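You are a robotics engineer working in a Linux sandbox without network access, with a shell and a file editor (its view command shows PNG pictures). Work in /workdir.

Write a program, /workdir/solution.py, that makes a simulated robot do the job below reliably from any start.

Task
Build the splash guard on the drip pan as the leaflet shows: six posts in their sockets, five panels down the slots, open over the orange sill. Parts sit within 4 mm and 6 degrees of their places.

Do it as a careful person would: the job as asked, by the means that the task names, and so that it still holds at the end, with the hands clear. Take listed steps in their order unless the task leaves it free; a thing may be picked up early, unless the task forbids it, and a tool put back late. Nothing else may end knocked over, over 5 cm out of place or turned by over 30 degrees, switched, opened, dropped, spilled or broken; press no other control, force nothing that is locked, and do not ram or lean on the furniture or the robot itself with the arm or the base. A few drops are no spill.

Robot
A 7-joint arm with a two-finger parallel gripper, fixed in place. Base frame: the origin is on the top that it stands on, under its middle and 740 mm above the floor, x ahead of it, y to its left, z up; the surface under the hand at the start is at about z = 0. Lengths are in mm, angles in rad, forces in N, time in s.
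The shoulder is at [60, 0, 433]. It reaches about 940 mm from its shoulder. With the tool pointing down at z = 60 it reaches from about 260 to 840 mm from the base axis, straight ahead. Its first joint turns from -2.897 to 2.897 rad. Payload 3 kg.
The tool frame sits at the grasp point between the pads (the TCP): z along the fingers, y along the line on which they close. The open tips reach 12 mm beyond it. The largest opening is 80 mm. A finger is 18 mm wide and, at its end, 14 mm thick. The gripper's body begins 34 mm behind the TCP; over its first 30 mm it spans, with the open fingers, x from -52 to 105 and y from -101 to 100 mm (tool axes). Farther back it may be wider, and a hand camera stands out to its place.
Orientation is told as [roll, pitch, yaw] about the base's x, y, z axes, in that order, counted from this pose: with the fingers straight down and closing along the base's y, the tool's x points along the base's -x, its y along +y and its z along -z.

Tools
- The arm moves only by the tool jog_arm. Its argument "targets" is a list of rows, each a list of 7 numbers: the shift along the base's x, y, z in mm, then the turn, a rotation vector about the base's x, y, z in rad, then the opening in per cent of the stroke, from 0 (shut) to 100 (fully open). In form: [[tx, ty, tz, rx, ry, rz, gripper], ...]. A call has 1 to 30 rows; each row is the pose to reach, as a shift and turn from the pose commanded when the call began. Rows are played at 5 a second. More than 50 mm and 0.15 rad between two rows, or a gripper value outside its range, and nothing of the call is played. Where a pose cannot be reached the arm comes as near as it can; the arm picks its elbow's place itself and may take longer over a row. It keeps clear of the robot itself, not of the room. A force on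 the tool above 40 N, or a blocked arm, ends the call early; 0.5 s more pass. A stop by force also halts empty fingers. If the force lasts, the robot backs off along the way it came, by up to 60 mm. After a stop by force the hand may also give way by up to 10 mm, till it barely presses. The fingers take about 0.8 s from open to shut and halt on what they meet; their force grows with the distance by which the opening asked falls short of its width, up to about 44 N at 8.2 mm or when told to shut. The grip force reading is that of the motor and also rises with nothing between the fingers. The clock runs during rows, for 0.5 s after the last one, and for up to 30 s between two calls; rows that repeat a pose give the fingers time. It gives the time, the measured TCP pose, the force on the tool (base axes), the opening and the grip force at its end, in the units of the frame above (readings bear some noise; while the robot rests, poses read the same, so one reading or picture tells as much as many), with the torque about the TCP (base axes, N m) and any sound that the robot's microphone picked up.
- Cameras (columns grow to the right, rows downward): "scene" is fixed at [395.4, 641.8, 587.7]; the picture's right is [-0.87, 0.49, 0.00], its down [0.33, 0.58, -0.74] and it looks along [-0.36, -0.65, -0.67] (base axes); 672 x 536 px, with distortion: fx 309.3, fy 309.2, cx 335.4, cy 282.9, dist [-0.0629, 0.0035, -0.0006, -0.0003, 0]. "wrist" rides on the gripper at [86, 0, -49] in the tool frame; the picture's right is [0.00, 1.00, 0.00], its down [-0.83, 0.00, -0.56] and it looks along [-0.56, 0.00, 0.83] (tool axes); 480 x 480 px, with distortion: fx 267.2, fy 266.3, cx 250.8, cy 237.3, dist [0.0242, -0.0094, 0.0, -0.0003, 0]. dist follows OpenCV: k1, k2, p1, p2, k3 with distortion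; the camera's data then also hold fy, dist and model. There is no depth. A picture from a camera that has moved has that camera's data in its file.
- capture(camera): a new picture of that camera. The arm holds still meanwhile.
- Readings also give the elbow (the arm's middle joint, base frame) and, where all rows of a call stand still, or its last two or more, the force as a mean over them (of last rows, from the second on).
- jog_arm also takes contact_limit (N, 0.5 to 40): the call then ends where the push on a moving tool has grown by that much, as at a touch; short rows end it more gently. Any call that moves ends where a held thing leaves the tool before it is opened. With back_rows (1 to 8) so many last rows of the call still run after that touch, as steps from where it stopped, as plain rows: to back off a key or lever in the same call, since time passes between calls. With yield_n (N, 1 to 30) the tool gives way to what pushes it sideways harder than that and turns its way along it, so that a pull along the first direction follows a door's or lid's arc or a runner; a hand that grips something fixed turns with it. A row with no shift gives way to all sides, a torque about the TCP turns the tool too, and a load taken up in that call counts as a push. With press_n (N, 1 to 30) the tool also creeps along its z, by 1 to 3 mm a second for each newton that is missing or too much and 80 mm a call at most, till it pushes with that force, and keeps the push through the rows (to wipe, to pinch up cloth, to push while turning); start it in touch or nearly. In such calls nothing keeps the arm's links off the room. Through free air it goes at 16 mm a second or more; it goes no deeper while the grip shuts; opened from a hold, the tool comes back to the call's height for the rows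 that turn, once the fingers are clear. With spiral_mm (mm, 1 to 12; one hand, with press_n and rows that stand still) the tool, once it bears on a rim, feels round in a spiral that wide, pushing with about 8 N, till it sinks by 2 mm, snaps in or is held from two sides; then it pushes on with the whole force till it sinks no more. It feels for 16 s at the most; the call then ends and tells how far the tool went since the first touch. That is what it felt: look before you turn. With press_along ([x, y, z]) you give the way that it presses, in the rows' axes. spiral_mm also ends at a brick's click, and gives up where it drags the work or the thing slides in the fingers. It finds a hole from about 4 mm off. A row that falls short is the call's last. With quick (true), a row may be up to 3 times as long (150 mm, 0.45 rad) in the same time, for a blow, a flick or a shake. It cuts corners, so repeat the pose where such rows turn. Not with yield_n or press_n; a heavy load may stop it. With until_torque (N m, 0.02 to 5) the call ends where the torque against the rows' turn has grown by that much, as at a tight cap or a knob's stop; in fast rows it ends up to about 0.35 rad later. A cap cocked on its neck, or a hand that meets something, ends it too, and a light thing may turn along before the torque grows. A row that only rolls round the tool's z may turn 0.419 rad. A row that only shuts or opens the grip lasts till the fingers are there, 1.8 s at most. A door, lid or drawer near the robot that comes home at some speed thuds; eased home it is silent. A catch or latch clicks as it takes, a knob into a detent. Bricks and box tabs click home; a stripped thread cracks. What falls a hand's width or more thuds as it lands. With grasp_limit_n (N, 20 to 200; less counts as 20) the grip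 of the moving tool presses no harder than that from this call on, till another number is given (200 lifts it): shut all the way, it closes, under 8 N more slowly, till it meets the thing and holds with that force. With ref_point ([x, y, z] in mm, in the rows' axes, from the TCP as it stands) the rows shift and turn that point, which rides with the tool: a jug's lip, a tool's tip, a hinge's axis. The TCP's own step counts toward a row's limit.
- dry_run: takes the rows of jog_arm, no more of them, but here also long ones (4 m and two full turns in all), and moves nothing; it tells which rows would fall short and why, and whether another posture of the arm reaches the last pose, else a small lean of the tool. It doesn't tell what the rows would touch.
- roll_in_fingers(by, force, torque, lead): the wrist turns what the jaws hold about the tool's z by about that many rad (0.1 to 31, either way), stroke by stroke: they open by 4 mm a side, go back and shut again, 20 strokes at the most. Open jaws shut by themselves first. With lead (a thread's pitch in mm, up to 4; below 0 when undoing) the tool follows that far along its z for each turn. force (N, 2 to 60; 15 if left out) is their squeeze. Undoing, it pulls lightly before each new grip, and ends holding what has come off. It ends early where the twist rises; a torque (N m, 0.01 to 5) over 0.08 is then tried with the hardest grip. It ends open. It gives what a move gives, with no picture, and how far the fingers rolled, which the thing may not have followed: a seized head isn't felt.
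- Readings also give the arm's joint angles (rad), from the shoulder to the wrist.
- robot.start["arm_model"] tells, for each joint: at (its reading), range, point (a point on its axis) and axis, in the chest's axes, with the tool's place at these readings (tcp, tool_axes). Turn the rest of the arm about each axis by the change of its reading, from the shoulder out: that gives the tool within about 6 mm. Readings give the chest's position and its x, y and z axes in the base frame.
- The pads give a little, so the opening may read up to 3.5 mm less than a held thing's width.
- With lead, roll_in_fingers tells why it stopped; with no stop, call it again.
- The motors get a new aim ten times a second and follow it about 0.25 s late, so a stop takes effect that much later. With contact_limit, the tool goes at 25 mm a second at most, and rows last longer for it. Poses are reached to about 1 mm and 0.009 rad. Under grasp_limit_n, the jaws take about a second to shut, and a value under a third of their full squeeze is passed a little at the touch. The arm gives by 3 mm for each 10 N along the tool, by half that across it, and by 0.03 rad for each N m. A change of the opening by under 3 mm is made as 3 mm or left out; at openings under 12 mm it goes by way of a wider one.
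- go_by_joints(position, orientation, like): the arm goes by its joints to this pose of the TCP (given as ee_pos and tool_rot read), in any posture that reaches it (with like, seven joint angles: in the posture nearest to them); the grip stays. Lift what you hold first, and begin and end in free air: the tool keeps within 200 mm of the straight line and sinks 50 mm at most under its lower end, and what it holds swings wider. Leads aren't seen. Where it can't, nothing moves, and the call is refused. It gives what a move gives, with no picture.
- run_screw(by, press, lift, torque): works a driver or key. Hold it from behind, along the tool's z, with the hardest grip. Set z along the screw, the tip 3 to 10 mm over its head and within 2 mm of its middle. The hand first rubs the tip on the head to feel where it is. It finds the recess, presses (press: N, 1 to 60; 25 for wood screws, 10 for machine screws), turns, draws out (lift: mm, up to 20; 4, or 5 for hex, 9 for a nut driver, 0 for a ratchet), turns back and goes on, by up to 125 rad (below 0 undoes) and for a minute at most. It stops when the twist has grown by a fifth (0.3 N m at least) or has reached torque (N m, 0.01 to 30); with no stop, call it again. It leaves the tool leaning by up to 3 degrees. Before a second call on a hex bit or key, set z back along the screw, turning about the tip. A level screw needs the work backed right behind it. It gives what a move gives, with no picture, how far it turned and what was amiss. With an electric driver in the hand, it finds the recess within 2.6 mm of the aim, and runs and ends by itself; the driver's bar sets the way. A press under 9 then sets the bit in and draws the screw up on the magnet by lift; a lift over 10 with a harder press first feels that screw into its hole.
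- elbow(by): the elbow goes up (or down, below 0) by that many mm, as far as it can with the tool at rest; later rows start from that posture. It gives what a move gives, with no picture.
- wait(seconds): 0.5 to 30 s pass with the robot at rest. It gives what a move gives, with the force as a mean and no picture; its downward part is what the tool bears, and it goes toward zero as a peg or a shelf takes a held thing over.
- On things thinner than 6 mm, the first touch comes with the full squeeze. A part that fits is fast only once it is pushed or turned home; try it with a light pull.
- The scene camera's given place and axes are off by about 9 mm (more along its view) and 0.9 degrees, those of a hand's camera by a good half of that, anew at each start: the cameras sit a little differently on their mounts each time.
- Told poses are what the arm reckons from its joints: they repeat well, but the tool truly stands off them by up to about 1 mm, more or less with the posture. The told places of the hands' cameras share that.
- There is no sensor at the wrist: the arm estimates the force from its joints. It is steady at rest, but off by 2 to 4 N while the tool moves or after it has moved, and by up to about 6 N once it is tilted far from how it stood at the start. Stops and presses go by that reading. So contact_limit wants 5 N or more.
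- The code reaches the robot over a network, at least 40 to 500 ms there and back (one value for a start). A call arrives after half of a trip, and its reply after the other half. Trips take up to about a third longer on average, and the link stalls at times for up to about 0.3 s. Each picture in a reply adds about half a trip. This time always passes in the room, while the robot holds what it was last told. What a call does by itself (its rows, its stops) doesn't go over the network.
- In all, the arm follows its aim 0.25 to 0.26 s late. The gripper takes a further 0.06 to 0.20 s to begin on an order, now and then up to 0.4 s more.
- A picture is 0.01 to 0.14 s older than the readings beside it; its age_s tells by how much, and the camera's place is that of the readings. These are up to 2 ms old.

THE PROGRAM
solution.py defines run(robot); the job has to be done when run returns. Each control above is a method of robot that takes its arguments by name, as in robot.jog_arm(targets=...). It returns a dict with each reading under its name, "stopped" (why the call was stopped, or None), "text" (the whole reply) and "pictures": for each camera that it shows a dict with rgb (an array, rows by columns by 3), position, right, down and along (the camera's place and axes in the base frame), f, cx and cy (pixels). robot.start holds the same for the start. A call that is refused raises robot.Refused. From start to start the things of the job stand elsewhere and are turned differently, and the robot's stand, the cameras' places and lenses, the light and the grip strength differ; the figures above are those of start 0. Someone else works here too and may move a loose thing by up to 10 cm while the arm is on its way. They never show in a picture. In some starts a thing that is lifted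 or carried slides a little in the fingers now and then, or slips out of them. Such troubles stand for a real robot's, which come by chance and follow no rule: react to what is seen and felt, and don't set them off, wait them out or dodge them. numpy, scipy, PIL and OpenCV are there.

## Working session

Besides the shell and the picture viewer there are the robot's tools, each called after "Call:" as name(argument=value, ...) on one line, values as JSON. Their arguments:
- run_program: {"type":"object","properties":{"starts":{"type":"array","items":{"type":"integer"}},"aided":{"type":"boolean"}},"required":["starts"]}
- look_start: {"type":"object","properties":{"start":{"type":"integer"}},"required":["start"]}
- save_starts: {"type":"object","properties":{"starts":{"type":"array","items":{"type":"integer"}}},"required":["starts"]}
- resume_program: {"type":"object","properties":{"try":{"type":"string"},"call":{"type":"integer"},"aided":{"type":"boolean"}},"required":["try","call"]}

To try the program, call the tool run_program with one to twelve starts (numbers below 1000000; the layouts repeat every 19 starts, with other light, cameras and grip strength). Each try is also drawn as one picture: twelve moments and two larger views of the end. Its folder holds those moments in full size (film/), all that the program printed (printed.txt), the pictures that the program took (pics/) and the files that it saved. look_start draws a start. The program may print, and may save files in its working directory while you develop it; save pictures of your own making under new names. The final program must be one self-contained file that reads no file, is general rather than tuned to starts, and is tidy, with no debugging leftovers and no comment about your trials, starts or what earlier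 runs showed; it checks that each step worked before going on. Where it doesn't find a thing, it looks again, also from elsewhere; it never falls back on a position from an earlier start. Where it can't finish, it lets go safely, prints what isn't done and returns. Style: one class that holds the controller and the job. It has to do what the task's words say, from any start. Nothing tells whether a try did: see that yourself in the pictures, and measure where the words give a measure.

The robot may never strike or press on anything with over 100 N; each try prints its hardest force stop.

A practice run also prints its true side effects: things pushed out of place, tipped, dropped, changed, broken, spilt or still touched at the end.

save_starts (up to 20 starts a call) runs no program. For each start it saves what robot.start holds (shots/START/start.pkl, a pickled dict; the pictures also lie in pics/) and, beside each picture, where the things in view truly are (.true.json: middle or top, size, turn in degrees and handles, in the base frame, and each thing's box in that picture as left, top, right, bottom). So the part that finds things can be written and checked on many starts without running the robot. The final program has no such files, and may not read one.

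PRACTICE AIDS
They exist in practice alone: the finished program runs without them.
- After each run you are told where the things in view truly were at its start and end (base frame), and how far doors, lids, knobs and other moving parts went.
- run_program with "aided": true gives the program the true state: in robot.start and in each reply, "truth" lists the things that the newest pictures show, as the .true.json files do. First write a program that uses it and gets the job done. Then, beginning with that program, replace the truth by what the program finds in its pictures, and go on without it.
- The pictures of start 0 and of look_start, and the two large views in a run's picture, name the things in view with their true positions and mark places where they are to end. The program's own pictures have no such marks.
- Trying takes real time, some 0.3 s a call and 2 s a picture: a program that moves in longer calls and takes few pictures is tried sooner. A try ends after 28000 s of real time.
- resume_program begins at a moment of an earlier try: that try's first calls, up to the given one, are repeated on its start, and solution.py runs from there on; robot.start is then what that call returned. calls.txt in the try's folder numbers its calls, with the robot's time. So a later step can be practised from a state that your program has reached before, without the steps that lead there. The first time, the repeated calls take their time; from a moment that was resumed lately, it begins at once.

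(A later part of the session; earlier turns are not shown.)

```bash
cd /workdir && cat src/10_head.py src/20_vision.py
```

```text
"""Builds the splash guard: six posts into the pan's sockets, then five panels down their slots."""
import math
from itertools import islice, product
from types import SimpleNamespace as Record

import cv2
import numpy as np
from scipy import ndimage
from scipy.optimize import least_squares, linprog
from scipy.spatial.transform import Rotation

# The kit (mm).
BOARD_Z = 8.0
RIM_Z = 32.0
PAN_FLOOR_Z, PAN_INSIDE, PAN_OUTSIDE = 12.0, 100.0, 134.0
SOCKET_CIRCLE = 135.0
DISC_RADIUS = 13.3
POST_RADIUS = 12.0
POST_BODY = 85.0
POST_FOOT = 17.0
NOTCH_HALF = 3.8
CORE_RADIUS = 2.1
PANEL_LENGTH, PANEL_THICK, PANEL_HEIGHT, PANEL_CHAMFER = 125.0, 3.0, 80.0, 3.05
HOLDER_TOP_Z = 111.0
RACK_TOP_Z = 88.0

# The workplace, in the frame of the kit's board: x from the holder to the rack, y to the wall.
HOLDER_AT = np.array([-305.0, -5.0, 0.0])
HOLDER_GRID = np.array([(x, y) for x in (-65.0, 0.0, 65.0) for y in (-45.0, 45.0)])
PAN_AT = np.array([0.0, -70.0, RIM_Z])
RACK_AT = np.array([300.0, -4.0, 0.0])
FIXTURES = np.array([[(-2000, 12, 648), (2000, 2000, 2000)],       # the shelf
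                     [(-2000, 160, 616), (2000, 2000, 2000)],      # its brackets
                     [(-2000, 368, -200), (2000, 2000, 2000)]])    # the wall
BENCH = np.array([[(-2000, -2000, -200), (2000, 2000, 28)]])
LEAFLET_STEPS = np.array([[(-225, foot, 0), (225, 330, top)] for foot, top in ((171, 90), (217, 177), (264, 265))])
GROUND = np.array([[(-440, -160, 0), (440, 160, BOARD_Z)],         # the board
                   [(-400, -80, 0), (-210, 70, 26)],               # the holder
                   [(247, -120, 0), (263, 112, 28)],               # the rails of the rack
                   [(337, -120, 0), (353, 112, 28)]], float)
SPARE_SPOTS = [(-305, -120), (-250, -120), (-250, 112), (-175, 40)]
GUARD_BOX = np.array([(-150, -150, -RIM_Z), (150, 150, POST_BODY)])
LEAFLET = np.array([(x, 171 + 140 * t, 265 * t) for x in np.linspace(-225, 225, 31) for t in np.linspace(0, 1, 21)])

# The hand's body in the tool frame, as boxes (lower and upper corner) and as points on their edges.
HAND_BOXES = np.array([[(-32, -102, -110), (32, 102, -34)],
                       [(-52, -35, -110), (105, 35, -34)],
                       [(-48, -48, -290), (48, 48, -110)]], float)
HAND_POINTS = np.array([low + (high - low) * np.roll((share, a, b), axis) for low, high in HAND_BOXES
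                        for axis in range(3) for a in (0, 1) for b in (0, 1) for share in np.linspace(0, 1, 13)])
CAMERA_AT = np.array([86.0, 0.0, -49.0])
STROKE = 80.0
FINGER_TIP = 10.3
FINGER_END = 12.0
MAST_AT = np.array([-234.0, 165.0])     # the camera mast on the robot's stand, in the base frame

OVERSHOOT = 2.5     # a part is aimed this far below its seat
SEATED = 2.5        # and counts as home if it stands no prouder than this
PATIENCE = 12       # steps in a row that may pass without a further part in place
SHOVE = 19.0        # how far a leaning panel is pushed along, to free a corner of the one behind it
PINCH_ROLL = 0.122  # the hand's roll while one finger pushes a lying panel and the other rides over it

UP = np.array([0.0, 0.0, 1.0])
DOWNWARD = np.diag([-1.0, 1.0, -1.0])
ALL_ROUND = np.arange(12) * np.pi / 6


# ---------------------------------------------------------------- poses

def turn(vector):
    return Rotation.from_rotvec(vector).as_matrix()


def turn_vector(matrix):
    return Rotation.from_matrix(matrix).as_rotvec()


def turn_between(a, b):
    """Rotation vectors that turn the directions a onto the directions b."""
    normal = np.cross(a, b)
    sine = np.linalg.norm(normal, axis=-1, keepdims=True)
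    return normal / (sine + 1e-9) * np.arctan2(sine, (a * b).sum(-1, keepdims=True))


def pose(position=(0, 0, 0), rotation=None):
    frame = np.eye(4)
    frame[:3, 3] = position
    if rotation is not None:
        frame[:3, :3] = rotation
    return frame


def upright(position, yaw):
    return pose(position, turn(UP * yaw))


def yaw_of(frame):
    return math.atan2(frame[1, 0], frame[0, 0])


def heading(angle):
    angle = np.asarray(angle, float)
    return np.stack([np.cos(angle), np.sin(angle), np.zeros_like(angle)], -1)


def apply(frame, points):
    return np.asarray(points, float) @ frame[:3, :3].T + frame[:3, 3]


def inverse(frame):
    return pose(-frame[:3, :3].T @ frame[:3, 3], frame[:3, :3].T)


def shifted(frame, shift):
    return pose(frame[:3, 3] + shift, frame[:3, :3])


def nudged(frame, change):
    """The frame after a shift and a turn in its own axes."""
    return frame @ pose(change[:3], turn(change[3:6]))


def between(a, b, share):
    """The frame that share of the way from a to b."""
    spin = turn_vector(b[:3, :3] @ a[:3, :3].T)
    return pose(a[:3, 3] + share * (b[:3, 3] - a[:3, 3]), turn(share * spin) @ a[:3, :3])


def gap(a, b):
    """Distance and angle between two frames."""
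    return np.linalg.norm(a[:3, 3] - b[:3, 3]), np.linalg.norm(turn_vector(a[:3, :3] @ b[:3, :3].T))


def hand_pose(position, yaw, tilt=0.0):
    """The tool with its camera looking towards yaw; a positive tilt raises the camera."""
    return pose(position, turn(UP * yaw) @ turn([0, tilt, 0]) @ DOWNWARD)


def finger_box(opening):
    return np.array([(-9, -opening / 2 - 14, -34), (9, opening / 2 + 14, FINGER_END)])


def finger_ends(opening, margin=0.0):
    return np.array([(x, side * (opening / 2 + y), FINGER_END) for side in (-1, 1)
                     for x in (-9 - margin, 0, 9 + margin) for y in (-margin, 7, 14 + margin)])


def box_distance(points, boxes):
    """Distance from each point to the nearest of the boxes; negative inside."""
    outside = np.maximum(boxes[:, 0] - points[..., None, :], points[..., None, :] - boxes[:, 1])
    return (np.linalg.norm(np.maximum(outside, 0), axis=-1) + np.minimum(outside.max(-1), 0)).min(-1)


# ---------------------------------------------------------------- kinematics

def arm_chain(start):
    model = start["arm_model"]
    chest = pose(start["chest position"], np.array(start["chest axes"], float).T)
    axes = np.array(model["axis"]) @ chest[:3, :3].T
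    low, high = np.array(model["range"]).T
    tool = pose(model["tcp"], Rotation.from_matrix(np.array(model["tool_axes"]).T).as_matrix())
    return Record(at=np.array(model["at"]), low=low, high=high, points=apply(chest, model["point"]),
                  axes=axes / np.linalg.norm(axes, axis=1, keepdims=True), tool=chest @ tool)


def forward(chain, joints):
    """Tool frames, joint places and joint axes for rows of joint angles."""
    count = len(joints)
    rotation, shift = np.tile(np.eye(3), (count, 1, 1)), np.zeros((count, 3))
    places, axes = np.empty((count, 7, 3)), np.empty((count, 7, 3))
    for j in range(7):
        places[:, j] = rotation @ chain.points[j] + shift
        axes[:, j] = rotation @ chain.axes[j]
        rotation = rotation @ turn(np.outer(joints[:, j] - chain.at[j], chain.axes[j]))
        shift = places[:, j] - rotation @ chain.points[j]
    tools = np.tile(np.eye(4), (count, 1, 1))
    tools[:, :3, :3] = rotation @ chain.tool[:3, :3]
    tools[:, :3, 3] = rotation @ chain.tool[:3, 3] + shift
    return tools, places, axes


def solve_joints(chain, targets, joints, rounds):
    """Joint angles that reach the targets by least joint motion, and what they miss them by (mm)."""
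    lever = 300.0
    for _ in range(rounds):
        tools, places, axes = forward(chain, joints)
        error = np.c_[(targets[..., :3, 3] - tools[:, :3, 3]) / lever,
                      turn_vector(targets[..., :3, :3] @ tools[:, :3, :3].transpose(0, 2, 1))]
        jacobian = np.concatenate([np.cross(axes, tools[:, None, :3, 3] - places) / lever, axes], 2)
        normal = jacobian.transpose(0, 2, 1) @ jacobian + 1e-3 * np.eye(6)
        step = (jacobian @ np.linalg.solve(normal, error[..., None]))[..., 0]
        step *= np.minimum(1, 0.4 / (np.abs(step).max(1, keepdims=True) + 1e-9))
        joints = np.clip(joints + step, chain.low, chain.high)
    return joints, np.linalg.norm(error, axis=1) * lever


def seed_joints(chain, target):
    """A spread of postures from which to search for the target: elbow up or aside, wrist inside or outside."""
    offset = target[:3, 3] - chain.points[0]
    bearing = math.atan2(offset[1], offset[0])
    seeds = np.array([(bearing + swing, lean, -swing, bend, twist, nod, 0.0) for swing in np.linspace(-1.5, 1.5, 9)
                      for lean, bend, twist, nod in ((0.4, 2.2, 0.0, 0.9), (0.8, 2.2, 0.9 * swing, 0.9),
                                                     (0.2, 2.7, 2.4, -0.2), (0.2, 2.7, -2.4, -0.2))])
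    wanted = target[:3, 0] @ forward(chain, seeds)[0][:, :3, :3]
    middle = (chain.low[6] + chain.high[6]) / 2
    seeds[:, 6] = (np.arctan2(wanted[:, 1], wanted[:, 0]) - middle + np.pi) % (2 * np.pi) + middle - np.pi
    scatter = np.random.default_rng(0).normal(0, (0.5, 0.4, 0.5, 0.3, 1.2, 0.4, 0.8), (3, *seeds.shape))
    return np.clip(np.vstack([seeds, *(seeds + scatter)]), chain.low, chain.high)


def arm_spheres(places, axes):
    """Centres and radii of spheres that cover the elbow, the forearm and the wrist."""
    elbow, wrist, flange = places[:, 3], places[:, 4], places[:, 6]
    along, aside = axes[:, 4], axes[:, 5]
    top = wrist + along * ((elbow - wrist) * along).sum(1, keepdims=True)
    centres = [elbow + 60 * axes[:, 3], elbow - 60 * axes[:, 3], places[:, 2], top, top + 60 * along,
               top + 130 * along, top + 200 * along + 30 * aside, top + 290 * along + 75 * aside,
               wrist + 80 * aside, wrist, flange - 130 * axes[:, 6]]
    return np.stack(centres, 1), np.array([62, 62, 65, 62, 64, 64, 74, 60, 62, 66, 60.0])


# ---------------------------------------------------------------- pictures

def camera_frame(picture):
    axes = np.c_[picture["right"], picture["down"], picture["along"]]
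    return pose(picture["position"], Rotation.from_matrix(axes).as_matrix())


def make_view(picture, mount=np.eye(4), mount_error=np.zeros(6)):
    """A picture with the frames of its camera and of what carries it, and the channels that tell the parts apart."""
    rgb, told = picture["rgb"].astype(np.float32), camera_frame(picture)
    fx, fy = picture["f"], picture.get("fy", picture["f"])
    matrix = np.array([[fx, 0, picture["cx"]], [0, fy, picture["cy"]], [0, 0, 1]])
    red, green, blue = np.moveaxis(rgb, 2, 0)
    is_blue = ((blue > 1.25 * red + 4) & (blue > 1.15 * green + 2)).astype(np.float32)
    return Record(told=told, frame=nudged(told, mount_error), tool=told @ inverse(mount), matrix=matrix,
                  distortion=np.array(picture.get("dist", np.zeros(5)), float), rgb=rgb, gray=rgb.mean(2),
                  blue=blue - 0.75 * red, white=np.log(0.7 * blue + 0.3 * green + 10),
                  pale=np.log(blue + 10) - 0.55 * np.log(red + 10) - 0.5 * is_blue, is_blue=is_blue,
                  is_orange=((red > 1.55 * green + 6) & (red > 2.2 * blue) & (red > 60)).astype(np.float32))


def project(view, points):
    local = (np.asarray(points, float) - view.frame[:3, 3]) @ view.frame[:3, :3]
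    depth = np.maximum(local[..., 2], 1e-3)
    x, y = local[..., 0] / depth, local[..., 1] / depth
    r2 = np.minimum(x * x + y * y, 3.0)
    k1, k2, p1, p2, k3 = view.distortion
    radial = 1 + r2 * (k1 + r2 * (k2 + r2 * k3))
    u = x * radial + 2 * p1 * x * y + p2 * (r2 + 2 * x * x)
    v = y * radial + p1 * (r2 + 2 * y * y) + 2 * p2 * x * y
    return np.stack([view.matrix[0, 0] * u + view.matrix[0, 2], view.matrix[1, 1] * v + view.matrix[1, 2]], -1)


def in_picture(view, pixels, border=3):
    size = np.array(view.gray.shape[::-1])
    return ((pixels > border) & (pixels < size - 1 - border)).all(-1)


def sample(image, pixels):
    """The image's values at a table of pixels."""
    pixels = pixels.astype(np.float32)
    return cv2.remap(image, pixels[..., 0], pixels[..., 1], cv2.INTER_LINEAR, borderMode=cv2.BORDER_REPLICATE)


def plan_grid(frame, half_x, half_y, step):
    """Points of the frame's x-y plane, laid out as a picture."""
    x, y = np.meshgrid(np.arange(-half_x, half_x + step / 2, step), np.arange(-half_y, half_y + step / 2, step))
    return apply(frame, np.stack([x, y, np.zeros_like(x)], -1))


def rectify(view, image, grid):
    """The image as it lies on the grid's points, and where it covers them."""
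    pixels = project(view, grid)
    return sample(image, pixels), in_picture(view, pixels, 1)


def match(image, template, floor):
    """Normalised correlation at each pixel; the floor keeps flat regions from scoring."""
    template = (template - template.mean()) / template.std()
    mean = cv2.blur(image, template.shape[::-1])
    variance = np.maximum(cv2.blur(image * image, template.shape[::-1]) - mean * mean, 0)
    return cv2.filter2D(image, -1, (template / template.size).astype(np.float32)) / np.sqrt(variance + floor ** 2)


def peaks(score, spacing, least, most):
    """The best local maxima, as (row, column)."""
    score, found = score.copy(), []
    while len(found) < most and score.max() > least:
        row, column = np.unravel_index(score.argmax(), score.shape)
        found.append((row, column))
        cv2.circle(score, (int(column), int(row)), int(spacing), -1, -1)
    return found


def outline(points, tangents, outwards):
    """Samples of an edge: where it is, how it runs and which way leads from its bright side to its dark side."""
    return np.stack(np.broadcast_arrays(points, tangents, outwards), -2).reshape(-1, 3, 3).astype(float)


def segment(a, b, outward, count):
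    a, b = np.asarray(a, float), np.asarray(b, float)
    return outline(a + np.outer((np.arange(count) + 0.5) / count, b - a), (b - a) / np.linalg.norm(b - a), outward)


def arc(radius, angles, height=0.0):
    return outline(radius * heading(angles) + UP * height, heading(np.asarray(angles) + np.pi / 2), heading(angles))


def moved(frame, edge):
    edge = edge @ frame[:3, :3].T
    edge[:, 0] += frame[:3, 3]
    return edge


def edge_means(values, edges):
    """From rows of values for the samples of all the edges, the mean over each edge."""
    counts = np.array([len(edge) for edge in edges])
    return np.add.reduceat(values, np.cumsum(counts) - counts, axis=1) / counts


def find_edges(view, image, edge, reach, contrast):
    """Where the picture shows each sample of the edge: pixels, normals and which were found.

    In an image of several channels any change of colour counts, whichever side is the brighter.
    """
    pixels = project(view, edge[:, 0])
    run = project(view, edge[:, 0] + 0.1 * edge[:, 1]) - pixels
    normals = run[:, ::-1] * (1, -1) / (np.linalg.norm(run, axis=1, keepdims=True) + 1e-9)
    side = ((project(view, edge[:, 0] + 0.1 * edge[:, 2]) - pixels) * normals).sum(1, keepdims=True)
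    normals = np.where(side < 0, -normals, normals)
    offsets = np.arange(-reach - 1.5, reach + 1.6, 0.25)
    profile = sample(image, pixels[:, None] + offsets[:, None] * normals[:, None])
    drop = -4 * ndimage.gaussian_filter1d(profile, 2.5, axis=1, order=1, mode="nearest")
    if image.ndim == 3:
        drop = np.sqrt((drop ** 2).mean(2))
    best = 6 + (drop * (1 - 0.4 * (offsets / reach) ** 2))[:, 6:-6].argmax(1)
    rows = np.arange(len(edge))
    for _ in range(3):
        best += (drop[rows, best + 1] > drop[rows, best]).astype(int) - (drop[rows, best - 1] > drop[rows, best])
    before, peak, after = drop[rows, best - 1], drop[rows, best], drop[rows, best + 1]
    bend = np.minimum(before - 2 * peak + after, -1e-6)
    offset = offsets[best] + 0.25 * np.clip(0.5 * (before - after) / bend, -1, 1)
    pixels = pixels + offset[:, None] * normals
    return pixels, normals, (peak > contrast) & (np.abs(offset) < reach) & in_picture(view, pixels)


def fit_edges(view, image, edge, frame, spread, reaches, contrast=2.0):
    """Moves the frame till its edge lies on the picture's.

    spread tells how far each of its six freedoms is expected to be off. Returns the frame and, for each
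    sample of the edge, whether the picture bears it out.
    """
    spread = np.r_[spread, 0.3]
    change = np.zeros(7)
    for reach in reaches:
        pixels, normals, found = find_edges(view, image, moved(nudged(frame, change * spread), edge), reach, contrast)

        def misses(trial):
            seen = project(view, apply(nudged(frame, trial * spread), edge[:, 0]))
            return ((seen - pixels) * normals).sum(1) + trial[6] * spread[6]

        def residuals(trial):
            miss = misses(trial)[found] / 0.5
            scale = max(reach / 2, 1.0)
            return np.r_[np.sign(miss) * scale * np.sqrt(np.log1p((miss / scale) ** 2)), trial]

        change = least_squares(residuals, change, max_nfev=12).x
    return nudged(frame, change * spread), found & (np.abs(misses(change)) < 0.9)


# ---------------------------------------------------------------- the pan
# Its frame lies in the middle of the rim's plane; socket k is at k * 60 degrees, the sill between sockets 5 and 0.

SOCKETS = [upright(SOCKET_CIRCLE * heading(k * np.pi / 3), k * np.pi / 3) for k in range(6)]
SOCKET_PLACES = np.array([socket[:3, 3] for socket in SOCKETS])
SILL = np.linspace(SOCKET_PLACES[5], SOCKET_PLACES[0], 12)[2:-2] + 14 * UP
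DISC_SAMPLES = 32
DISCS = np.concatenate([moved(socket, arc(DISC_RADIUS, np.arange(DISC_SAMPLES) * 2 * np.pi / DISC_SAMPLES))
                        for socket in SOCKETS])


def disc_scores(view, grid, step):
    """How much each grid point looks like a white disc with a dark hole."""
    flat, covered = rectify(view, np.log(view.gray + 10), grid)
    radius = np.linalg.norm(plan_grid(pose(), 16, 16, step), axis=2)
    template = cv2.GaussianBlur(((radius < DISC_RADIUS) & (radius > 7)).astype(np.float32), (0, 0), 1.5 / step)
    return match(flat, template, 0.12) * covered


def sill_scores(view, frame):
    """For each side of the pan, the share of it that is orange."""
    shares = np.linspace(0.25, 0.75, 9)[:, None, None]
    points = SOCKET_PLACES * (1 - shares) + np.roll(SOCKET_PLACES, 1, 0) * shares + 10 * UP
    pixels = project(view, apply(frame, points))
    return (sample(cv2.dilate(view.is_orange, np.ones((3, 3))), pixels) * in_picture(view, pixels)).mean(0)


def search_pan(view, centre, half, slack, least):
    """The pan's rough frame from its sill and at least that many sockets, or posts in them; or None."""
    step = 2.0
    grid = plan_grid(pose((centre[0], centre[1], RIM_Z)), half, half, step)
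    score = disc_scores(view, grid, step)
    found = [(grid[spot], score[spot]) for spot in peaks(score, 20 / step, 0.3, 40)]
    tops = spot_post_tops(view, (centre[0], centre[1], RIM_Z + POST_BODY), half, 16, 1.5)
    found += [(top[:3, 3] - POST_BODY * UP, mark) for top, mark in tops]
    if len(found) < least:
        return None
    places, marks = map(np.array, zip(*found))
    best, best_mark = None, 0.0
    for a in places:
        for b in places[np.abs(np.linalg.norm(places - a, axis=1) - SOCKET_CIRCLE) < slack]:
            yaw = math.atan2(*(b - a)[1::-1]) - 2 * np.pi / 3
            frame = upright((a + b) / 2 - SOCKET_CIRCLE * math.cos(np.pi / 6) * heading(yaw + np.pi / 6), yaw)
            distances = np.linalg.norm(apply(frame, SOCKET_PLACES)[:, None] - places, axis=2)
            near, nearest = distances.min(1) < 1.5 * slack, distances.argmin(1)
            if near.sum() < least:
                continue
            frame = align(SOCKET_PLACES[near], places[nearest[near]])
            sill = sill_scores(view, frame)
            mark = marks[nearest[near]].sum() + 2 * sill.max()
            if sill.max() > 0.5 and mark > best_mark:
                best, best_mark = frame @ upright((0, 0, 0), sill.argmax() * np.pi / 3), mark
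    return best


def align(model, seen, weights=None):
    """The upright frame that lays the model's points on those seen."""
    middles = [np.average(points, 0, weights) for points in (model, seen)]
    a, b = (model - middles[0]) @ (1, 1j, 0), (seen - middles[1]) @ (1, 1j, 0)
    yaw = np.angle(np.average(b * a.conj(), weights=weights))
    return upright(middles[1] - turn(UP * yaw) @ middles[0], yaw)


def spot_sockets(view, frame, half):
    """The sockets that show near where the frame has them: their numbers and pixels."""
    numbers, pixels = [], []
    for k, socket in enumerate(SOCKETS):
        grid = plan_grid(frame @ socket, half + 16, half + 16, 1.0)
        score = disc_scores(view, grid, 1.0)[16:-16, 16:-16]
        for spot in peaks(score, 1, 0.45, 1):
            pixel = project(view, grid[16:-16, 16:-16][spot])
            if in_picture(view, pixel, 8):
                numbers.append(k)
                pixels.append(pixel)
    return numbers, np.array(pixels).reshape(-1, 2)


def disc_samples(numbers):
    return DISCS.reshape(6, DISC_SAMPLES, 3, 3)[list(numbers)].reshape(-1, 3, 3)


FINGER_TIPS = np.concatenate([segment((9, side * 42, FINGER_TIP), (9, side * 49, FINGER_TIP), (0, 0, -1), 30)
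                              for side in (-1, 1)])


def fit_mount(views, frame):
    """The hand camera's mounting error and the pan's frame, from views of the sockets and the open fingers."""
    spread = np.array([6, 6, 10, 0.012, 0.012, 0.012, 50, 50, 0.05, 0.004, 0.004, 0.3, 0.3, 3.0])
    spotted = [spot_sockets(view, frame, 26) for view in views]
    sights = [(view, numbers, pixels) for view, (numbers, pixels) in zip(views, spotted) if len(numbers) >= 2]
    if len(sights) < 3:
        return None

    def place(trial):
        for view in views:
            view.frame = nudged(view.told, trial[:6] * spread[:6])
        return nudged(frame, trial[6:12] * spread[6:12])

    def centre_misses(trial):
        pan = place(trial)
        return np.concatenate([(project(view, apply(pan, SOCKET_PLACES[numbers])) - pixels).ravel()
                               for view, numbers, pixels in sights] + [0.5 * trial])

    def edges(trial):
        """Each edge with its view, its image, and by how many pixels it seems shifted."""
        pan, (bloom, tip_shift) = place(trial), trial[12:] * spread[12:]
        return ([(view, view.gray, moved(pan, disc_samples(numbers)), bloom) for view, numbers, _ in sights]
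                + [(views[0], fingers, moved(views[0].tool, FINGER_TIPS), tip_shift)])

    def edge_misses(trial):
        misses = [((project(view, edge[:, 0]) - pixels) * normals).sum(1)[found] + shift
                  for (view, _, edge, shift), (pixels, normals, found) in zip(edges(trial), seen)]
        return np.concatenate(misses + [0.3 * trial])

    fingers = np.mean([view.gray for view in views], 0)
    change = least_squares(centre_misses, np.zeros(len(spread)), loss="soft_l1").x
    for tip_reach, loss in ((15.0, "soft_l1"), (4.0, "cauchy")):
        seen = [find_edges(view, image, edge, tip_reach if image is fingers else 2.5, 3.0)
                for view, image, edge, _ in edges(change)]
        result = least_squares(edge_misses, change, loss=loss, f_scale=0.4)
        change = result.x
    if np.percentile(np.abs(result.fun), 75) > 0.7:
        return None
    return change[:6] * spread[:6], place(change)


# ---------------------------------------------------------------- posts
# A post's frame lies in the middle of its top, z up along it, x through one of its three slots.

THIRDS = [upright((0, 0, 0), k * 2 * np.pi / 3) for k in range(3)]


def post_top_outline():
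    lip = math.sqrt(POST_RADIUS ** 2 - NOTCH_HALF ** 2)
    first = math.asin(NOTCH_HALF / POST_RADIUS) + 0.12
    third = np.concatenate([arc(POST_RADIUS - 0.1, np.linspace(first, 2 * np.pi / 3 - first, 10)),
                            segment((4, NOTCH_HALF, 0), (lip - 0.7, NOTCH_HALF, 0), (0, -1, 0), 6),
                            segment((4, -NOTCH_HALF, 0), (lip - 0.7, -NOTCH_HALF, 0), (0, 1, 0), 6),
                            segment((CORE_RADIUS, -2, 0), (CORE_RADIUS, 2, 0), (1, 0, 0), 3)])
    return np.concatenate([moved(frame, third) for frame in THIRDS])


POST_TOP = post_top_outline()


def post_top_template(yaw, step):
    points = plan_grid(upright((0, 0, 0), -yaw), 14, 14, step)
    depth = POST_RADIUS - np.linalg.norm(points, axis=2)
    for frame in THIRDS:
        local = apply(frame, points)
        depth = np.minimum(depth, np.maximum(CORE_RADIUS - local[..., 0], np.abs(local[..., 1]) - NOTCH_HALF))
    return np.clip(0.5 + depth / (1.5 * step), 0, 1)


def spot_post_tops(view, centre, half, most, step=1.0):
    """Frames and marks of the post tops that show at the centre's height around it, best first."""
    grid = plan_grid(pose(centre), half + 14, half + 14, step)
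    flat, covered = rectify(view, np.maximum(view.blue, 0), grid)
    yaws = np.arange(20) * np.pi / 30
    scores = np.array([match(flat, post_top_template(yaw, step), 4.0) for yaw in yaws]) * covered
    inner = round(14 / step)
    scores, grid = scores[:, inner:-inner, inner:-inner], grid[inner:-inner, inner:-inner]
    best = scores.max(0)
    return [(upright(grid[spot], yaws[scores[:, spot[0], spot[1]].argmax()]), best[spot])
            for spot in peaks(best, 24 / step, 0.5, most)]


def fit_post_top(view, frame):
    """The top's exact frame at the given height, and the share of its outline that shows."""
    frame, borne = fit_edges(view, view.blue, POST_TOP, frame, (3, 3, 0.01, 1e-4, 1e-4, 0.2), (3.0, 2.0, 1.5), 1.5)
    return frame, borne.mean()


def search_holder(views, centre, half):
    """The frame of the holder's grid of posts (x either way along it) and the share of them that shows blue."""
    step = 6.0
    grid = plan_grid(pose((centre[0], centre[1], 0)), half, half, step)
    blue, seen = 0.0, 0.5
    for view in views:
        for height in (40, 56, 72, 88, 104):
            flat, covered = rectify(view, cv2.blur(view.is_blue, (3, 3)), grid + height * UP)
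            blue, seen = blue + flat * covered, seen + covered
    columns = (blue / seen).astype(np.float32)
    best = (0.0, None)
    for yaw in np.arange(0, np.pi, np.pi / 60):
        offsets = HOLDER_GRID @ turn(UP * yaw)[:2, :2].T / step
        score = np.mean([ndimage.shift(columns, -offset[::-1], order=1) for offset in offsets], 0)
        if score.max() > best[0]:
            best = (score.max(), upright(grid[np.unravel_index(score.argmax(), score.shape)], yaw))
    return best[1], best[0]
```

```bash
cd /workdir && cat src/22_panel.py src/23_held.py src/24_fallen.py src/25_kinds.py
```

```text
# ---------------------------------------------------------------- panels
# A panel's frame lies in the middle of its top edge, x along it, z up.

HALVES = [upright((0, 0, 0), k * np.pi) for k in range(2)]
EDGE_HALF = PANEL_LENGTH / 2 - PANEL_CHAMFER
PANEL_TOP = np.concatenate([segment((-EDGE_HALF + 2, side * PANEL_THICK / 2, 0),
                                    (EDGE_HALF - 2, side * PANEL_THICK / 2, 0), (0, side, 0), 24) for side in (-1, 1)])


def spot_panel_tops(view, frame, half_x, half_y, most):
    """Frames and marks of the bright top edges that lie about along the frame's x, best first."""
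    step = 0.75
    offsets = plan_grid(pose(), PANEL_LENGTH / 2 + 6, 6, step)
    template = (np.clip((PANEL_THICK / 2 - np.abs(offsets[..., 1])) / step + 0.5, 0, 1)
                * np.clip((PANEL_LENGTH / 2 - 1 - np.abs(offsets[..., 0])) / step + 0.5, 0, 1))
    rows, columns = np.array(template.shape) // 2
    found = []
    for yaw in np.radians(np.arange(-4.5, 4.6, 1.5)):
        turned = frame @ upright((0, 0, 0), yaw)
        grid = plan_grid(turned, half_x + columns * step, half_y + rows * step, step)
        flat, covered = rectify(view, view.white, grid)
        ridge = cv2.morphologyEx(flat, cv2.MORPH_TOPHAT, np.ones((11, 1)))
        score = (match(np.minimum(ridge, 0.2), template, 0.015) * covered)[rows:-rows, columns:-columns]
        grid, best = grid[rows:-rows, columns:-columns], score.argmax(1)
        for row, _ in peaks(score.max(1, keepdims=True), 15 / step, 0.35, most + 2):
            found.append((pose(grid[row, best[row]], turned[:3, :3]), score[row, best[row]]))
    tops = []
    for top, mark in sorted(found, key=lambda item: -item[1]):
        if all(abs((top[:3, 3] - other[:3, 3]) @ frame[:3, 1]) > 15 for other, _ in tops):
            tops.append((top, mark))
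    return tops[:most]


def fit_panel_top(view, frame):
    """The top edge's exact line at the given height, and the share of its outline that shows."""
    frame, borne = fit_edges(view, view.white, PANEL_TOP, frame, (0.01, 2, 0.01, 1e-4, 1e-4, 0.03), (2.5, 1.5), 0.02)
    return frame, borne.mean()


# ---------------------------------------------------------------- a part in the fingers
# A silhouette is a list of features that count equally; a feature is a list of edges that all have to show.

def post_silhouette(eye):
    """A post as seen from above and aside: its flanks, the near rim of its shoulder and its top."""
    facing = math.atan2(eye[1], eye[0])
    grazing = math.acos(min(POST_RADIUS / np.hypot(*eye[:2]), 1.0))
    flanks = [segment(POST_RADIUS * heading(angle) - 28 * UP, POST_RADIUS * heading(angle) - (POST_BODY - 2) * UP,
                      heading(angle), 14) for angle in (facing - grazing, facing + grazing)]
    angles = facing + np.linspace(-1.15, 1.15, 25)
    shoulder = arc(POST_RADIUS, angles[np.abs((angles + np.pi / 3) % (2 * np.pi / 3) - np.pi / 3) > 0.36], -POST_BODY)
    return [[np.concatenate(flanks)], [shoulder], [POST_TOP[::2]]]


def panel_silhouette(eye):
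    """The strip that a panel's narrow faces show to an eye in its plane: its long sides, its ends and its bends."""
    half = np.array([(PANEL_LENGTH / 2, 0, PANEL_CHAMFER - PANEL_HEIGHT), (PANEL_LENGTH / 2, 0, -PANEL_CHAMFER),
                     (EDGE_HALF, 0, 0)])
    corners = np.vstack([half * (-1, 1, 1), half[::-1]])
    bearings = np.arctan2(corners[:, 0] - eye[0], eye[2] - corners[:, 2])
    corners = corners[bearings.argmin():bearings.argmax() + 1]
    rim = np.concatenate([np.linspace(a, b, 50) for a, b in zip(corners, corners[1:])])
    bearings = np.arctan2(rim[:, 0] - eye[0], eye[2] - rim[:, 2])
    side = np.array([0.0, 1.0, 0.0])

    def flanks(first, last, count):
        wanted = np.linspace(first, last, count)
        points = np.stack([np.interp(wanted, bearings, coordinate) for coordinate in rim.T], 1)
        tangents = np.c_[np.cos(wanted), 0 * wanted, np.sin(wanted)]
        return [outline(points + way * side * PANEL_THICK / 2, tangents, way * side) for way in (-1, 1)]

    def across(corner):
        return segment(corner - 0.8 * side, corner + 0.8 * side, (1, 0, 0), 3)

    first, last = bearings[[0, -1]]
    bends = [across(corner) for corner in corners[1:-1] if np.linalg.norm(corner - eye) < 110]
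    return [flanks(first + 0.05, last - 0.05, 24), flanks(first + 0.012, first + 0.04, 4) + [across(corners[0])],
            flanks(last - 0.04, last - 0.012, 4) + [across(corners[-1])]] + ([[np.concatenate(bends)]] if bends else [])


def face_silhouette(_):
    """A panel as seen from one of its faces."""
    return [[moved(PANEL_LYING, edge)] for edge in (np.concatenate(PANEL_RIM[::2]), PANEL_RIM[1], PANEL_RIM[3])]


def fit_held(view, kind, held):
    """A part's frame in the tool's after it may have slid between the pads, and how clearly (0 to 1) it shows there."""
    image = np.log(cv2.GaussianBlur(view.rgb, (0, 0), 0.8) + 15)
    features = [[moved(held, edge) for edge in feature]
                for feature in kind.silhouette(apply(inverse(view.tool @ held), view.frame[:3, 3]))]
    features = features[:1] + [feature for feature in features[1:]
                               if in_picture(view, project(view, apply(view.tool, feature[-1][:, 0])), 6).any()]
    edges = [edge for feature in features for edge in feature]
    edge, spread = np.concatenate(edges), np.array(kind.slack)

    def marks(slides, reach):
        spins, shifts = view.tool[:3, :3] @ turn(slides[:, 3:]), apply(view.tool, slides[:, :3])
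        on, along = (project(view, points @ spins.transpose(0, 2, 1) + shifts[:, None])
                     for points in (edge[:, 0], edge[:, 0] + 0.1 * edge[:, 1]))
        across = reach * (along - on)[..., ::-1] * (1, -1) / (np.linalg.norm(along - on, axis=2, keepdims=True) + 1e-9)
        steps = np.linalg.norm(sample(image, on - across) - sample(image, on + across), axis=2)
        means = edge_means(steps / (steps + kind.contrast), edges)
        return np.minimum.reduceat(means, np.cumsum([0] + [len(feature) for feature in features[:-1]]), axis=1).mean(1)

    random, kept = np.random.default_rng(0), np.zeros((1, 6))
    for width, count, reach in ((1.0, 16000, 3.0), (0.25, 6000, 2.5), (0.1, 3000, 2.0),
                                (0.04, 1500, 1.5), (0.02, 1000, 1.5)):
        scatter = width * spread * random.normal(size=(count, 6)) * random.uniform(0.1, 1.3, (count, 1))
        trials = np.vstack([kept, kept[random.integers(len(kept), size=count)] + scatter])
        kept = trials[np.argsort(0.05 * np.linalg.norm(trials / spread, axis=1) - marks(trials, reach))[:50]]
    tool, _ = fit_edges(view, view.rgb, edge, nudged(view.tool, kept[0]),
                        (0.7, 0.5, 0.7, 0.01, 0.007, 0.004), (1.5,), 1.2)
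    return inverse(view.tool) @ tool @ held, marks(kept[:1], 1.5)[0]


# ---------------------------------------------------------------- a part that has fallen
# Its lying frame is in its middle: x along it (a post's from foot to top), y across it, z up.
# POST_LYING and PANEL_LYING place that frame in the part's own.
# Its rim is a list of sides; on a round part, a sample's z tells how far a slanting view moves it along x.

POST_HALF = (POST_BODY + POST_FOOT) / 2
POST_LYING = pose(-POST_HALF * UP, turn([0, -np.pi / 2, 0]))
PANEL_LYING = pose(-PANEL_HEIGHT / 2 * UP, turn([np.pi / 2, 0, 0]))
PANEL_FACE = plan_grid(pose(), 60, 40, 10).reshape(-1, 3)
PRESS_POINTS = np.array([(0, 0, 0), (44, 0, 0), (-44, 0, 0), (0, 26, 0), (0, -26, 0)], float)
POST_RIM = [segment((-30, POST_RADIUS, 0), (48, POST_RADIUS, 0), (0, 1, 0), 18),
            segment((-30, -POST_RADIUS, 0), (48, -POST_RADIUS, 0), (0, -1, 0), 18),
            segment((POST_HALF, -5, 11), (POST_HALF, 5, 11), (1, 0, 0), 6),
            np.concatenate([segment((-50, 7, -4), (-41, 7, -8), (0, 1, 0), 6),
                            segment((-50, -7, -4), (-41, -7, -8), (0, -1, 0), 6),
                            segment((-POST_HALF, -2, -4), (-POST_HALF, 2, -4), (-1, 0, 0), 3)])]
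PANEL_RIM = [moved(half, side) for half in HALVES for side in (
    segment((-EDGE_HALF, PANEL_HEIGHT / 2, 0), (EDGE_HALF, PANEL_HEIGHT / 2, 0), (0, 1, 0), 18),
    segment((PANEL_LENGTH / 2, -36, 0), (PANEL_LENGTH / 2, 36, 0), (1, 0, 0), 12))]


def rim_pixels(view, kind, trials, points):
    """For each trial frame: where the view shows these points of a part that lies there."""
    along, across, slant = trials[:, :3, 0], trials[:, :3, 1], 0.0
    if kind.is_round:
        sight = trials[:, :3, 3] - view.frame[:3, 3]
        across = np.cross(along, sight)
        length = np.linalg.norm(across, axis=1, keepdims=True) + 1e-9
        across, slant = across / length, np.abs((along * sight).sum(1, keepdims=True)) / length
    return project(view, trials[:, None, :3, 3] + points @ np.stack([along, across, slant * along], 1))


def rim_colour(view, kind, image, trials, reach):
    """For each trial frame and each side of the rim: how much, up to 1, the part's colour stands out there."""
    sides = [side[1::3] for side in kind.rim]
    rim = np.concatenate(sides)
    inner, outer = (rim_pixels(view, kind, trials, rim[:, 0] + way * reach * rim[:, 2]) for way in (-1, 1))
    steps = np.tanh((sample(image, inner) - sample(image, outer)) / kind.rim_contrast)
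    return edge_means(steps * in_picture(view, outer), sides)


def rim_sharpness(view, kind, image, trials, reach):
    """For each trial frame and each side of the rim: how clearly, up to 1, an edge of any colour runs there."""
    rim = np.concatenate(kind.rim)
    on = rim_pixels(view, kind, trials, rim[:, 0])
    along = rim_pixels(view, kind, trials, rim[:, 0] + rim[:, 1]) - on
    along *= reach / (np.linalg.norm(along, axis=2, keepdims=True) + 1e-9)
    over, beside = (np.linalg.norm(sample(image, on + way) - sample(image, on - way), axis=2)
                    for way in (along[..., ::-1] * (1, -1), along))
    return edge_means(np.tanh(np.maximum(over - beside, 0) / 0.12) * in_picture(view, on), kind.rim)


def resting_frames(kind, centre, half, count, random):
    """A spread of the ways in which a part may have come to rest: flat, aslant, leaning or on edge."""
    roll, pitch = np.where(random.random((2, count)) < [[0.6], [0.15]], random.uniform(-1.75, 1.75, (2, count)),
                           0.3 * random.normal(size=(2, count)) * random.random((2, count)))
    frames = np.tile(np.eye(4), (count, 1, 1))
    frames[:, :3, :3] = Rotation.from_euler("xyz", np.c_[roll, pitch, random.uniform(-np.pi, np.pi, count)]).as_matrix()
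    frames[:, :2, 3] = centre[:2] + random.uniform(-half, half, (count, 2))
    frames[:, 2, 3] = np.abs(frames[:, 2, :3]) @ kind.extent + kind.thickness / 2 + random.triangular(0, 8, 36, count)
    return frames


def search_fallen(views, kind, centre, half, is_free, random):
    """The frame of a part that two of the views show near the centre, where is_free allows, and its mark."""
    images = {rim_colour: [cv2.GaussianBlur(getattr(view, kind.channel), (0, 0), 1.0) for view in views],
              rim_sharpness: [np.log(cv2.GaussianBlur(view.rgb, (0, 0), 0.9) + 15) for view in views]}
    count = 20000

    def outcome(test, trials, reach, strictness=0.25):
        """How the test turns out in the best views; the stricter, the more the worst side counts."""
        batches = [trials[k:k + count] for k in range(0, len(trials), count)]
        sides = np.array([np.vstack([test(view, kind, image, batch, reach) for batch in batches])
                          for view, image in zip(views, images[test])])
        each = np.sort((1 - strictness) * sides.mean(2) + strictness * sides.min(2), 0)
        return 0.5 * each[-2] + 0.5 * np.maximum(each[-3:], 0).mean(0)

    def marks(trials, reach, strictness=0.25):
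        colour = outcome(rim_colour, trials, max(reach, 3.0))
        return colour if reach > 5 else 0.4 * colour + 0.6 * outcome(rim_sharpness, trials, max(reach, 1.5), strictness)

    trials = resting_frames(kind, centre, half, 60000 + int(6 * half ** 2), random)
    for reach, keep in ((11.0, 2000), (9.0, 1000), (7.0, 500), (5.0, 200), (3.5, 80), (2.5, 30), (1.5, 15), (1.0, 8)):
        trials = trials[is_free(trials)]
        if not len(trials):
            return None, 0.0
        trials = trials[np.argsort(-marks(trials, reach))[:100 * keep]]
        cells = np.c_[trials[:, :3, 3] / 50, np.abs(trials[:, :3, 0]), np.abs(trials[:, :3, 2]) * (not kind.is_round)]
        kept = trials[np.sort(np.unique(np.round(1.25 * cells), axis=0, return_index=True)[1])[:keep]]
        kept = np.concatenate([kept, kept @ HALVES[1]])
        scatter = reach * random.normal(size=(count, 6)) * random.uniform(0.05, 1, (count, 1))
        trials = kept[random.integers(len(kept), size=count)]
        trials[:, :3, :3] = trials[:, :3, :3] @ turn(scatter[:, 3:] * (0.025, 0.018, 0.015))
        trials[:, :3, 3] += 0.8 * scatter[:, :3]
        trials = np.concatenate([kept, trials])
    final = marks(kept, 2.5, 1.0)
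    best = kept[final.argmax()]
    along, normal = best[:3, 0], UP if kind.is_round else best[:3, 2] * np.sign(best[2, 2])
    across = np.cross(normal, along) / np.linalg.norm(np.cross(normal, along))
    return pose(best[:3, 3], np.c_[along, across, np.cross(along, across)]), final.max()


def locate_disc(view, frame, half):
    """The frame of the empty socket that shows within half of the given one, or None."""
    grid = plan_grid(frame, half + 16, half + 16, 1.0)
    for spot in peaks(disc_scores(view, grid, 1.0)[16:-16, 16:-16], 1, 0.35, 1):
        disc, borne = fit_edges(view, view.gray, disc_samples([0]) - outline(SOCKET_PLACES[0], 0, 0),
                                pose(grid[16:-16, 16:-16][spot], frame[:3, :3]),
                                (2, 2, 0.01, 1e-4, 1e-4, 1e-4), (2.5, 1.5), 3)
        if borne.mean() > 0.7:
            return disc
    return None


def locate_post(view, frame, half):
    """The frame of the post whose top shows within half of the given one, or None."""
    for top, _ in spot_post_tops(view, frame[:3, 3], half, 1):
        top, share = fit_post_top(view, top)
        if share > 0.5:
            return min((top @ third for third in THIRDS), key=lambda turned: gap(turned, frame)[1])
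    return None


def locate_panel(view, frame, half):
    """The frame of the panel whose top edge shows within half of the given one's line, or None."""
    for top, mark in spot_panel_tops(view, frame, 1, half, 1):
        top, share = fit_panel_top(view, top)
        if share > 0.5 and mark > 0.5:
            return shifted(top, top[:3, 0] * ((frame[:3, 3] - top[:3, 3]) @ top[:3, 0]))
    return None


def shows_pan(view, frame):
    """Whether the view bears the pan's frame out, by a socket or a post at most of its corners."""
    return sum(locate_disc(view, frame @ socket, 5) is not None
               or locate_post(view, frame @ socket @ pose(UP * POST_BODY), 5) is not None for socket in SOCKETS) > 3


def standing_posts(view, centre):
    tops = [fit_post_top(view, top) for top, _ in spot_post_tops(view, centre, 190, 10)]
    return [top for top, share in tops if share > 0.5]


def standing_panels(view, rack):
    tops = [fit_panel_top(view, top) for top, mark in spot_panel_tops(view, rack, 40, 140, 7) if mark > 0.5]
    return [top for top, share in tops if share > 0.8 and abs((inverse(rack) @ top)[0, 3]) < 35]


# ---------------------------------------------------------------- the kinds of part
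# turns: the part's symmetries. grasps: tool frames in the part's frame. points, corners: its upper body and its ends.
# entry: how deep it goes into its seat. drops: from how high it may be let go. hover, step_back, step_aside: from
# where the seat is sighted. slack: how it may slide in the fingers. store: the box round its full stock.
# stock: the frames of the parts that stand ready, or None till they are looked for. placed: the filled seats.

def post_kind():
    styles = [(yaw, tilt) for tilt in np.radians([0, 12, -12, 22, -22, 32, 42]) for yaw in (np.pi / 3, 0.0)]
    ring = POST_RADIUS * heading(np.arange(8) * np.pi / 4)
    return Record(name="post", turns=THIRDS, thickness=2 * POST_RADIUS, opening=44.0, entry=POST_FOOT,
                  seats=[socket @ pose(UP * POST_BODY) for socket in SOCKETS],
                  grasps=[third @ hand_pose(-12 * UP, yaw, tilt) for yaw, tilt in styles for third in THIRDS],
                  grasp_costs=np.repeat([6 * abs(tilt) + 2 * (tilt < 0) + 0.5 * (yaw == 0) for yaw, tilt in styles], 3),
                  points=np.vstack([ring - depth * UP for depth in (0, 20, 40, 60, 80)]),
                  corners=np.array([0 * UP, -2 * POST_HALF * UP]),
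                  drops=(0.0,), hover=62.0, step_back=30.0, step_aside=0.0,
                  dithers=[(0, 0), (0, 0), (1.5, 0), (-0.8, 1.3), (-0.8, -1.3)], press_at=(0, 0),
                  locate=locate_post, silhouette=post_silhouette, contrast=0.5, slack=(4, 0.5, 4, 0.004, 0.07, 0.003),
                  lying=POST_LYING, is_round=True, extent=(45, 0, 0), rim=POST_RIM, channel="is_blue", rim_contrast=0.6,
                  store=[(-382, -62, 0), (-228, 52, HOLDER_TOP_Z)], stock=None, placed=set())


def panel_kind():
    styles = [(0, 0), (12, 0), (-18, 0), (34, 0), (-34, 0), (18, 15), (34, 15), (18, 30), (34, 30), (34, 42),
              (52, 32), (52, 44), (59, 45), (54, 55), (-57, 0)]
    middles = (SOCKET_PLACES[:-1] + SOCKET_PLACES[1:]) / 2
    return Record(name="panel", turns=HALVES, thickness=PANEL_THICK, opening=26.0, entry=POST_BODY,
                  seats=[upright(middle + UP * PANEL_HEIGHT, (k + 2) * np.pi / 3) for k, middle in enumerate(middles)],
                  grasps=[half @ hand_pose((offset, 0, -6 if offset > 55 else -9), 0.0, math.radians(tilt))
                          for offset, tilt in styles for half in HALVES],
                  grasp_costs=np.repeat([abs(offset) / 12 + tilt / 10 for offset, tilt in styles], 2),
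                  points=np.array(list(product(np.linspace(-0.5, 0.5, 11) * PANEL_LENGTH, [0], (0, -20, -40, -60)))),
                  corners=np.array([(end * PANEL_LENGTH / 2, 0, -z) for end in (-1, 1) for z in (0, PANEL_HEIGHT)]),
                  drops=(0.0, 10.0, 20.0, 30.0), hover=107.0, step_back=0.0, step_aside=40.0,
                  dithers=[(0, 0), (0, 0), (2, 0), (-2, 0), (0, 2), (0, -2), (4, 0), (-4, 0)], press_at=(0, 35, -35, 0),
                  locate=locate_panel, silhouette=panel_silhouette, contrast=0.15,
                  slack=(4, 0.5, 4, 0.004, 0.07, 0.003),
                  lying=PANEL_LYING, is_round=False, extent=(PANEL_LENGTH / 2, PANEL_HEIGHT / 2, 0), rim=PANEL_RIM,
                  channel="pale", rim_contrast=0.12,
                  store=[(237, -120, 0), (363, 112, RACK_TOP_Z)], stock=None, placed=set())


def pinched_kind(panels):
    """A panel that is held across its long edges, with the fingers pointing at its face."""
    upside_down = pose(-PANEL_HEIGHT * UP, turn([np.pi, 0, 0]))
    return Record(**{**vars(panels), "turns": HALVES + [half @ upside_down for half in HALVES],
                     "thickness": PANEL_HEIGHT - 1, "drops": (44.0, 52.0, 60.0, 68.0), "step_aside": 0.0,
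                     "silhouette": face_silhouette, "slack": (4, 0.5, 2, 0.03, 0.06, 0.01)})
```

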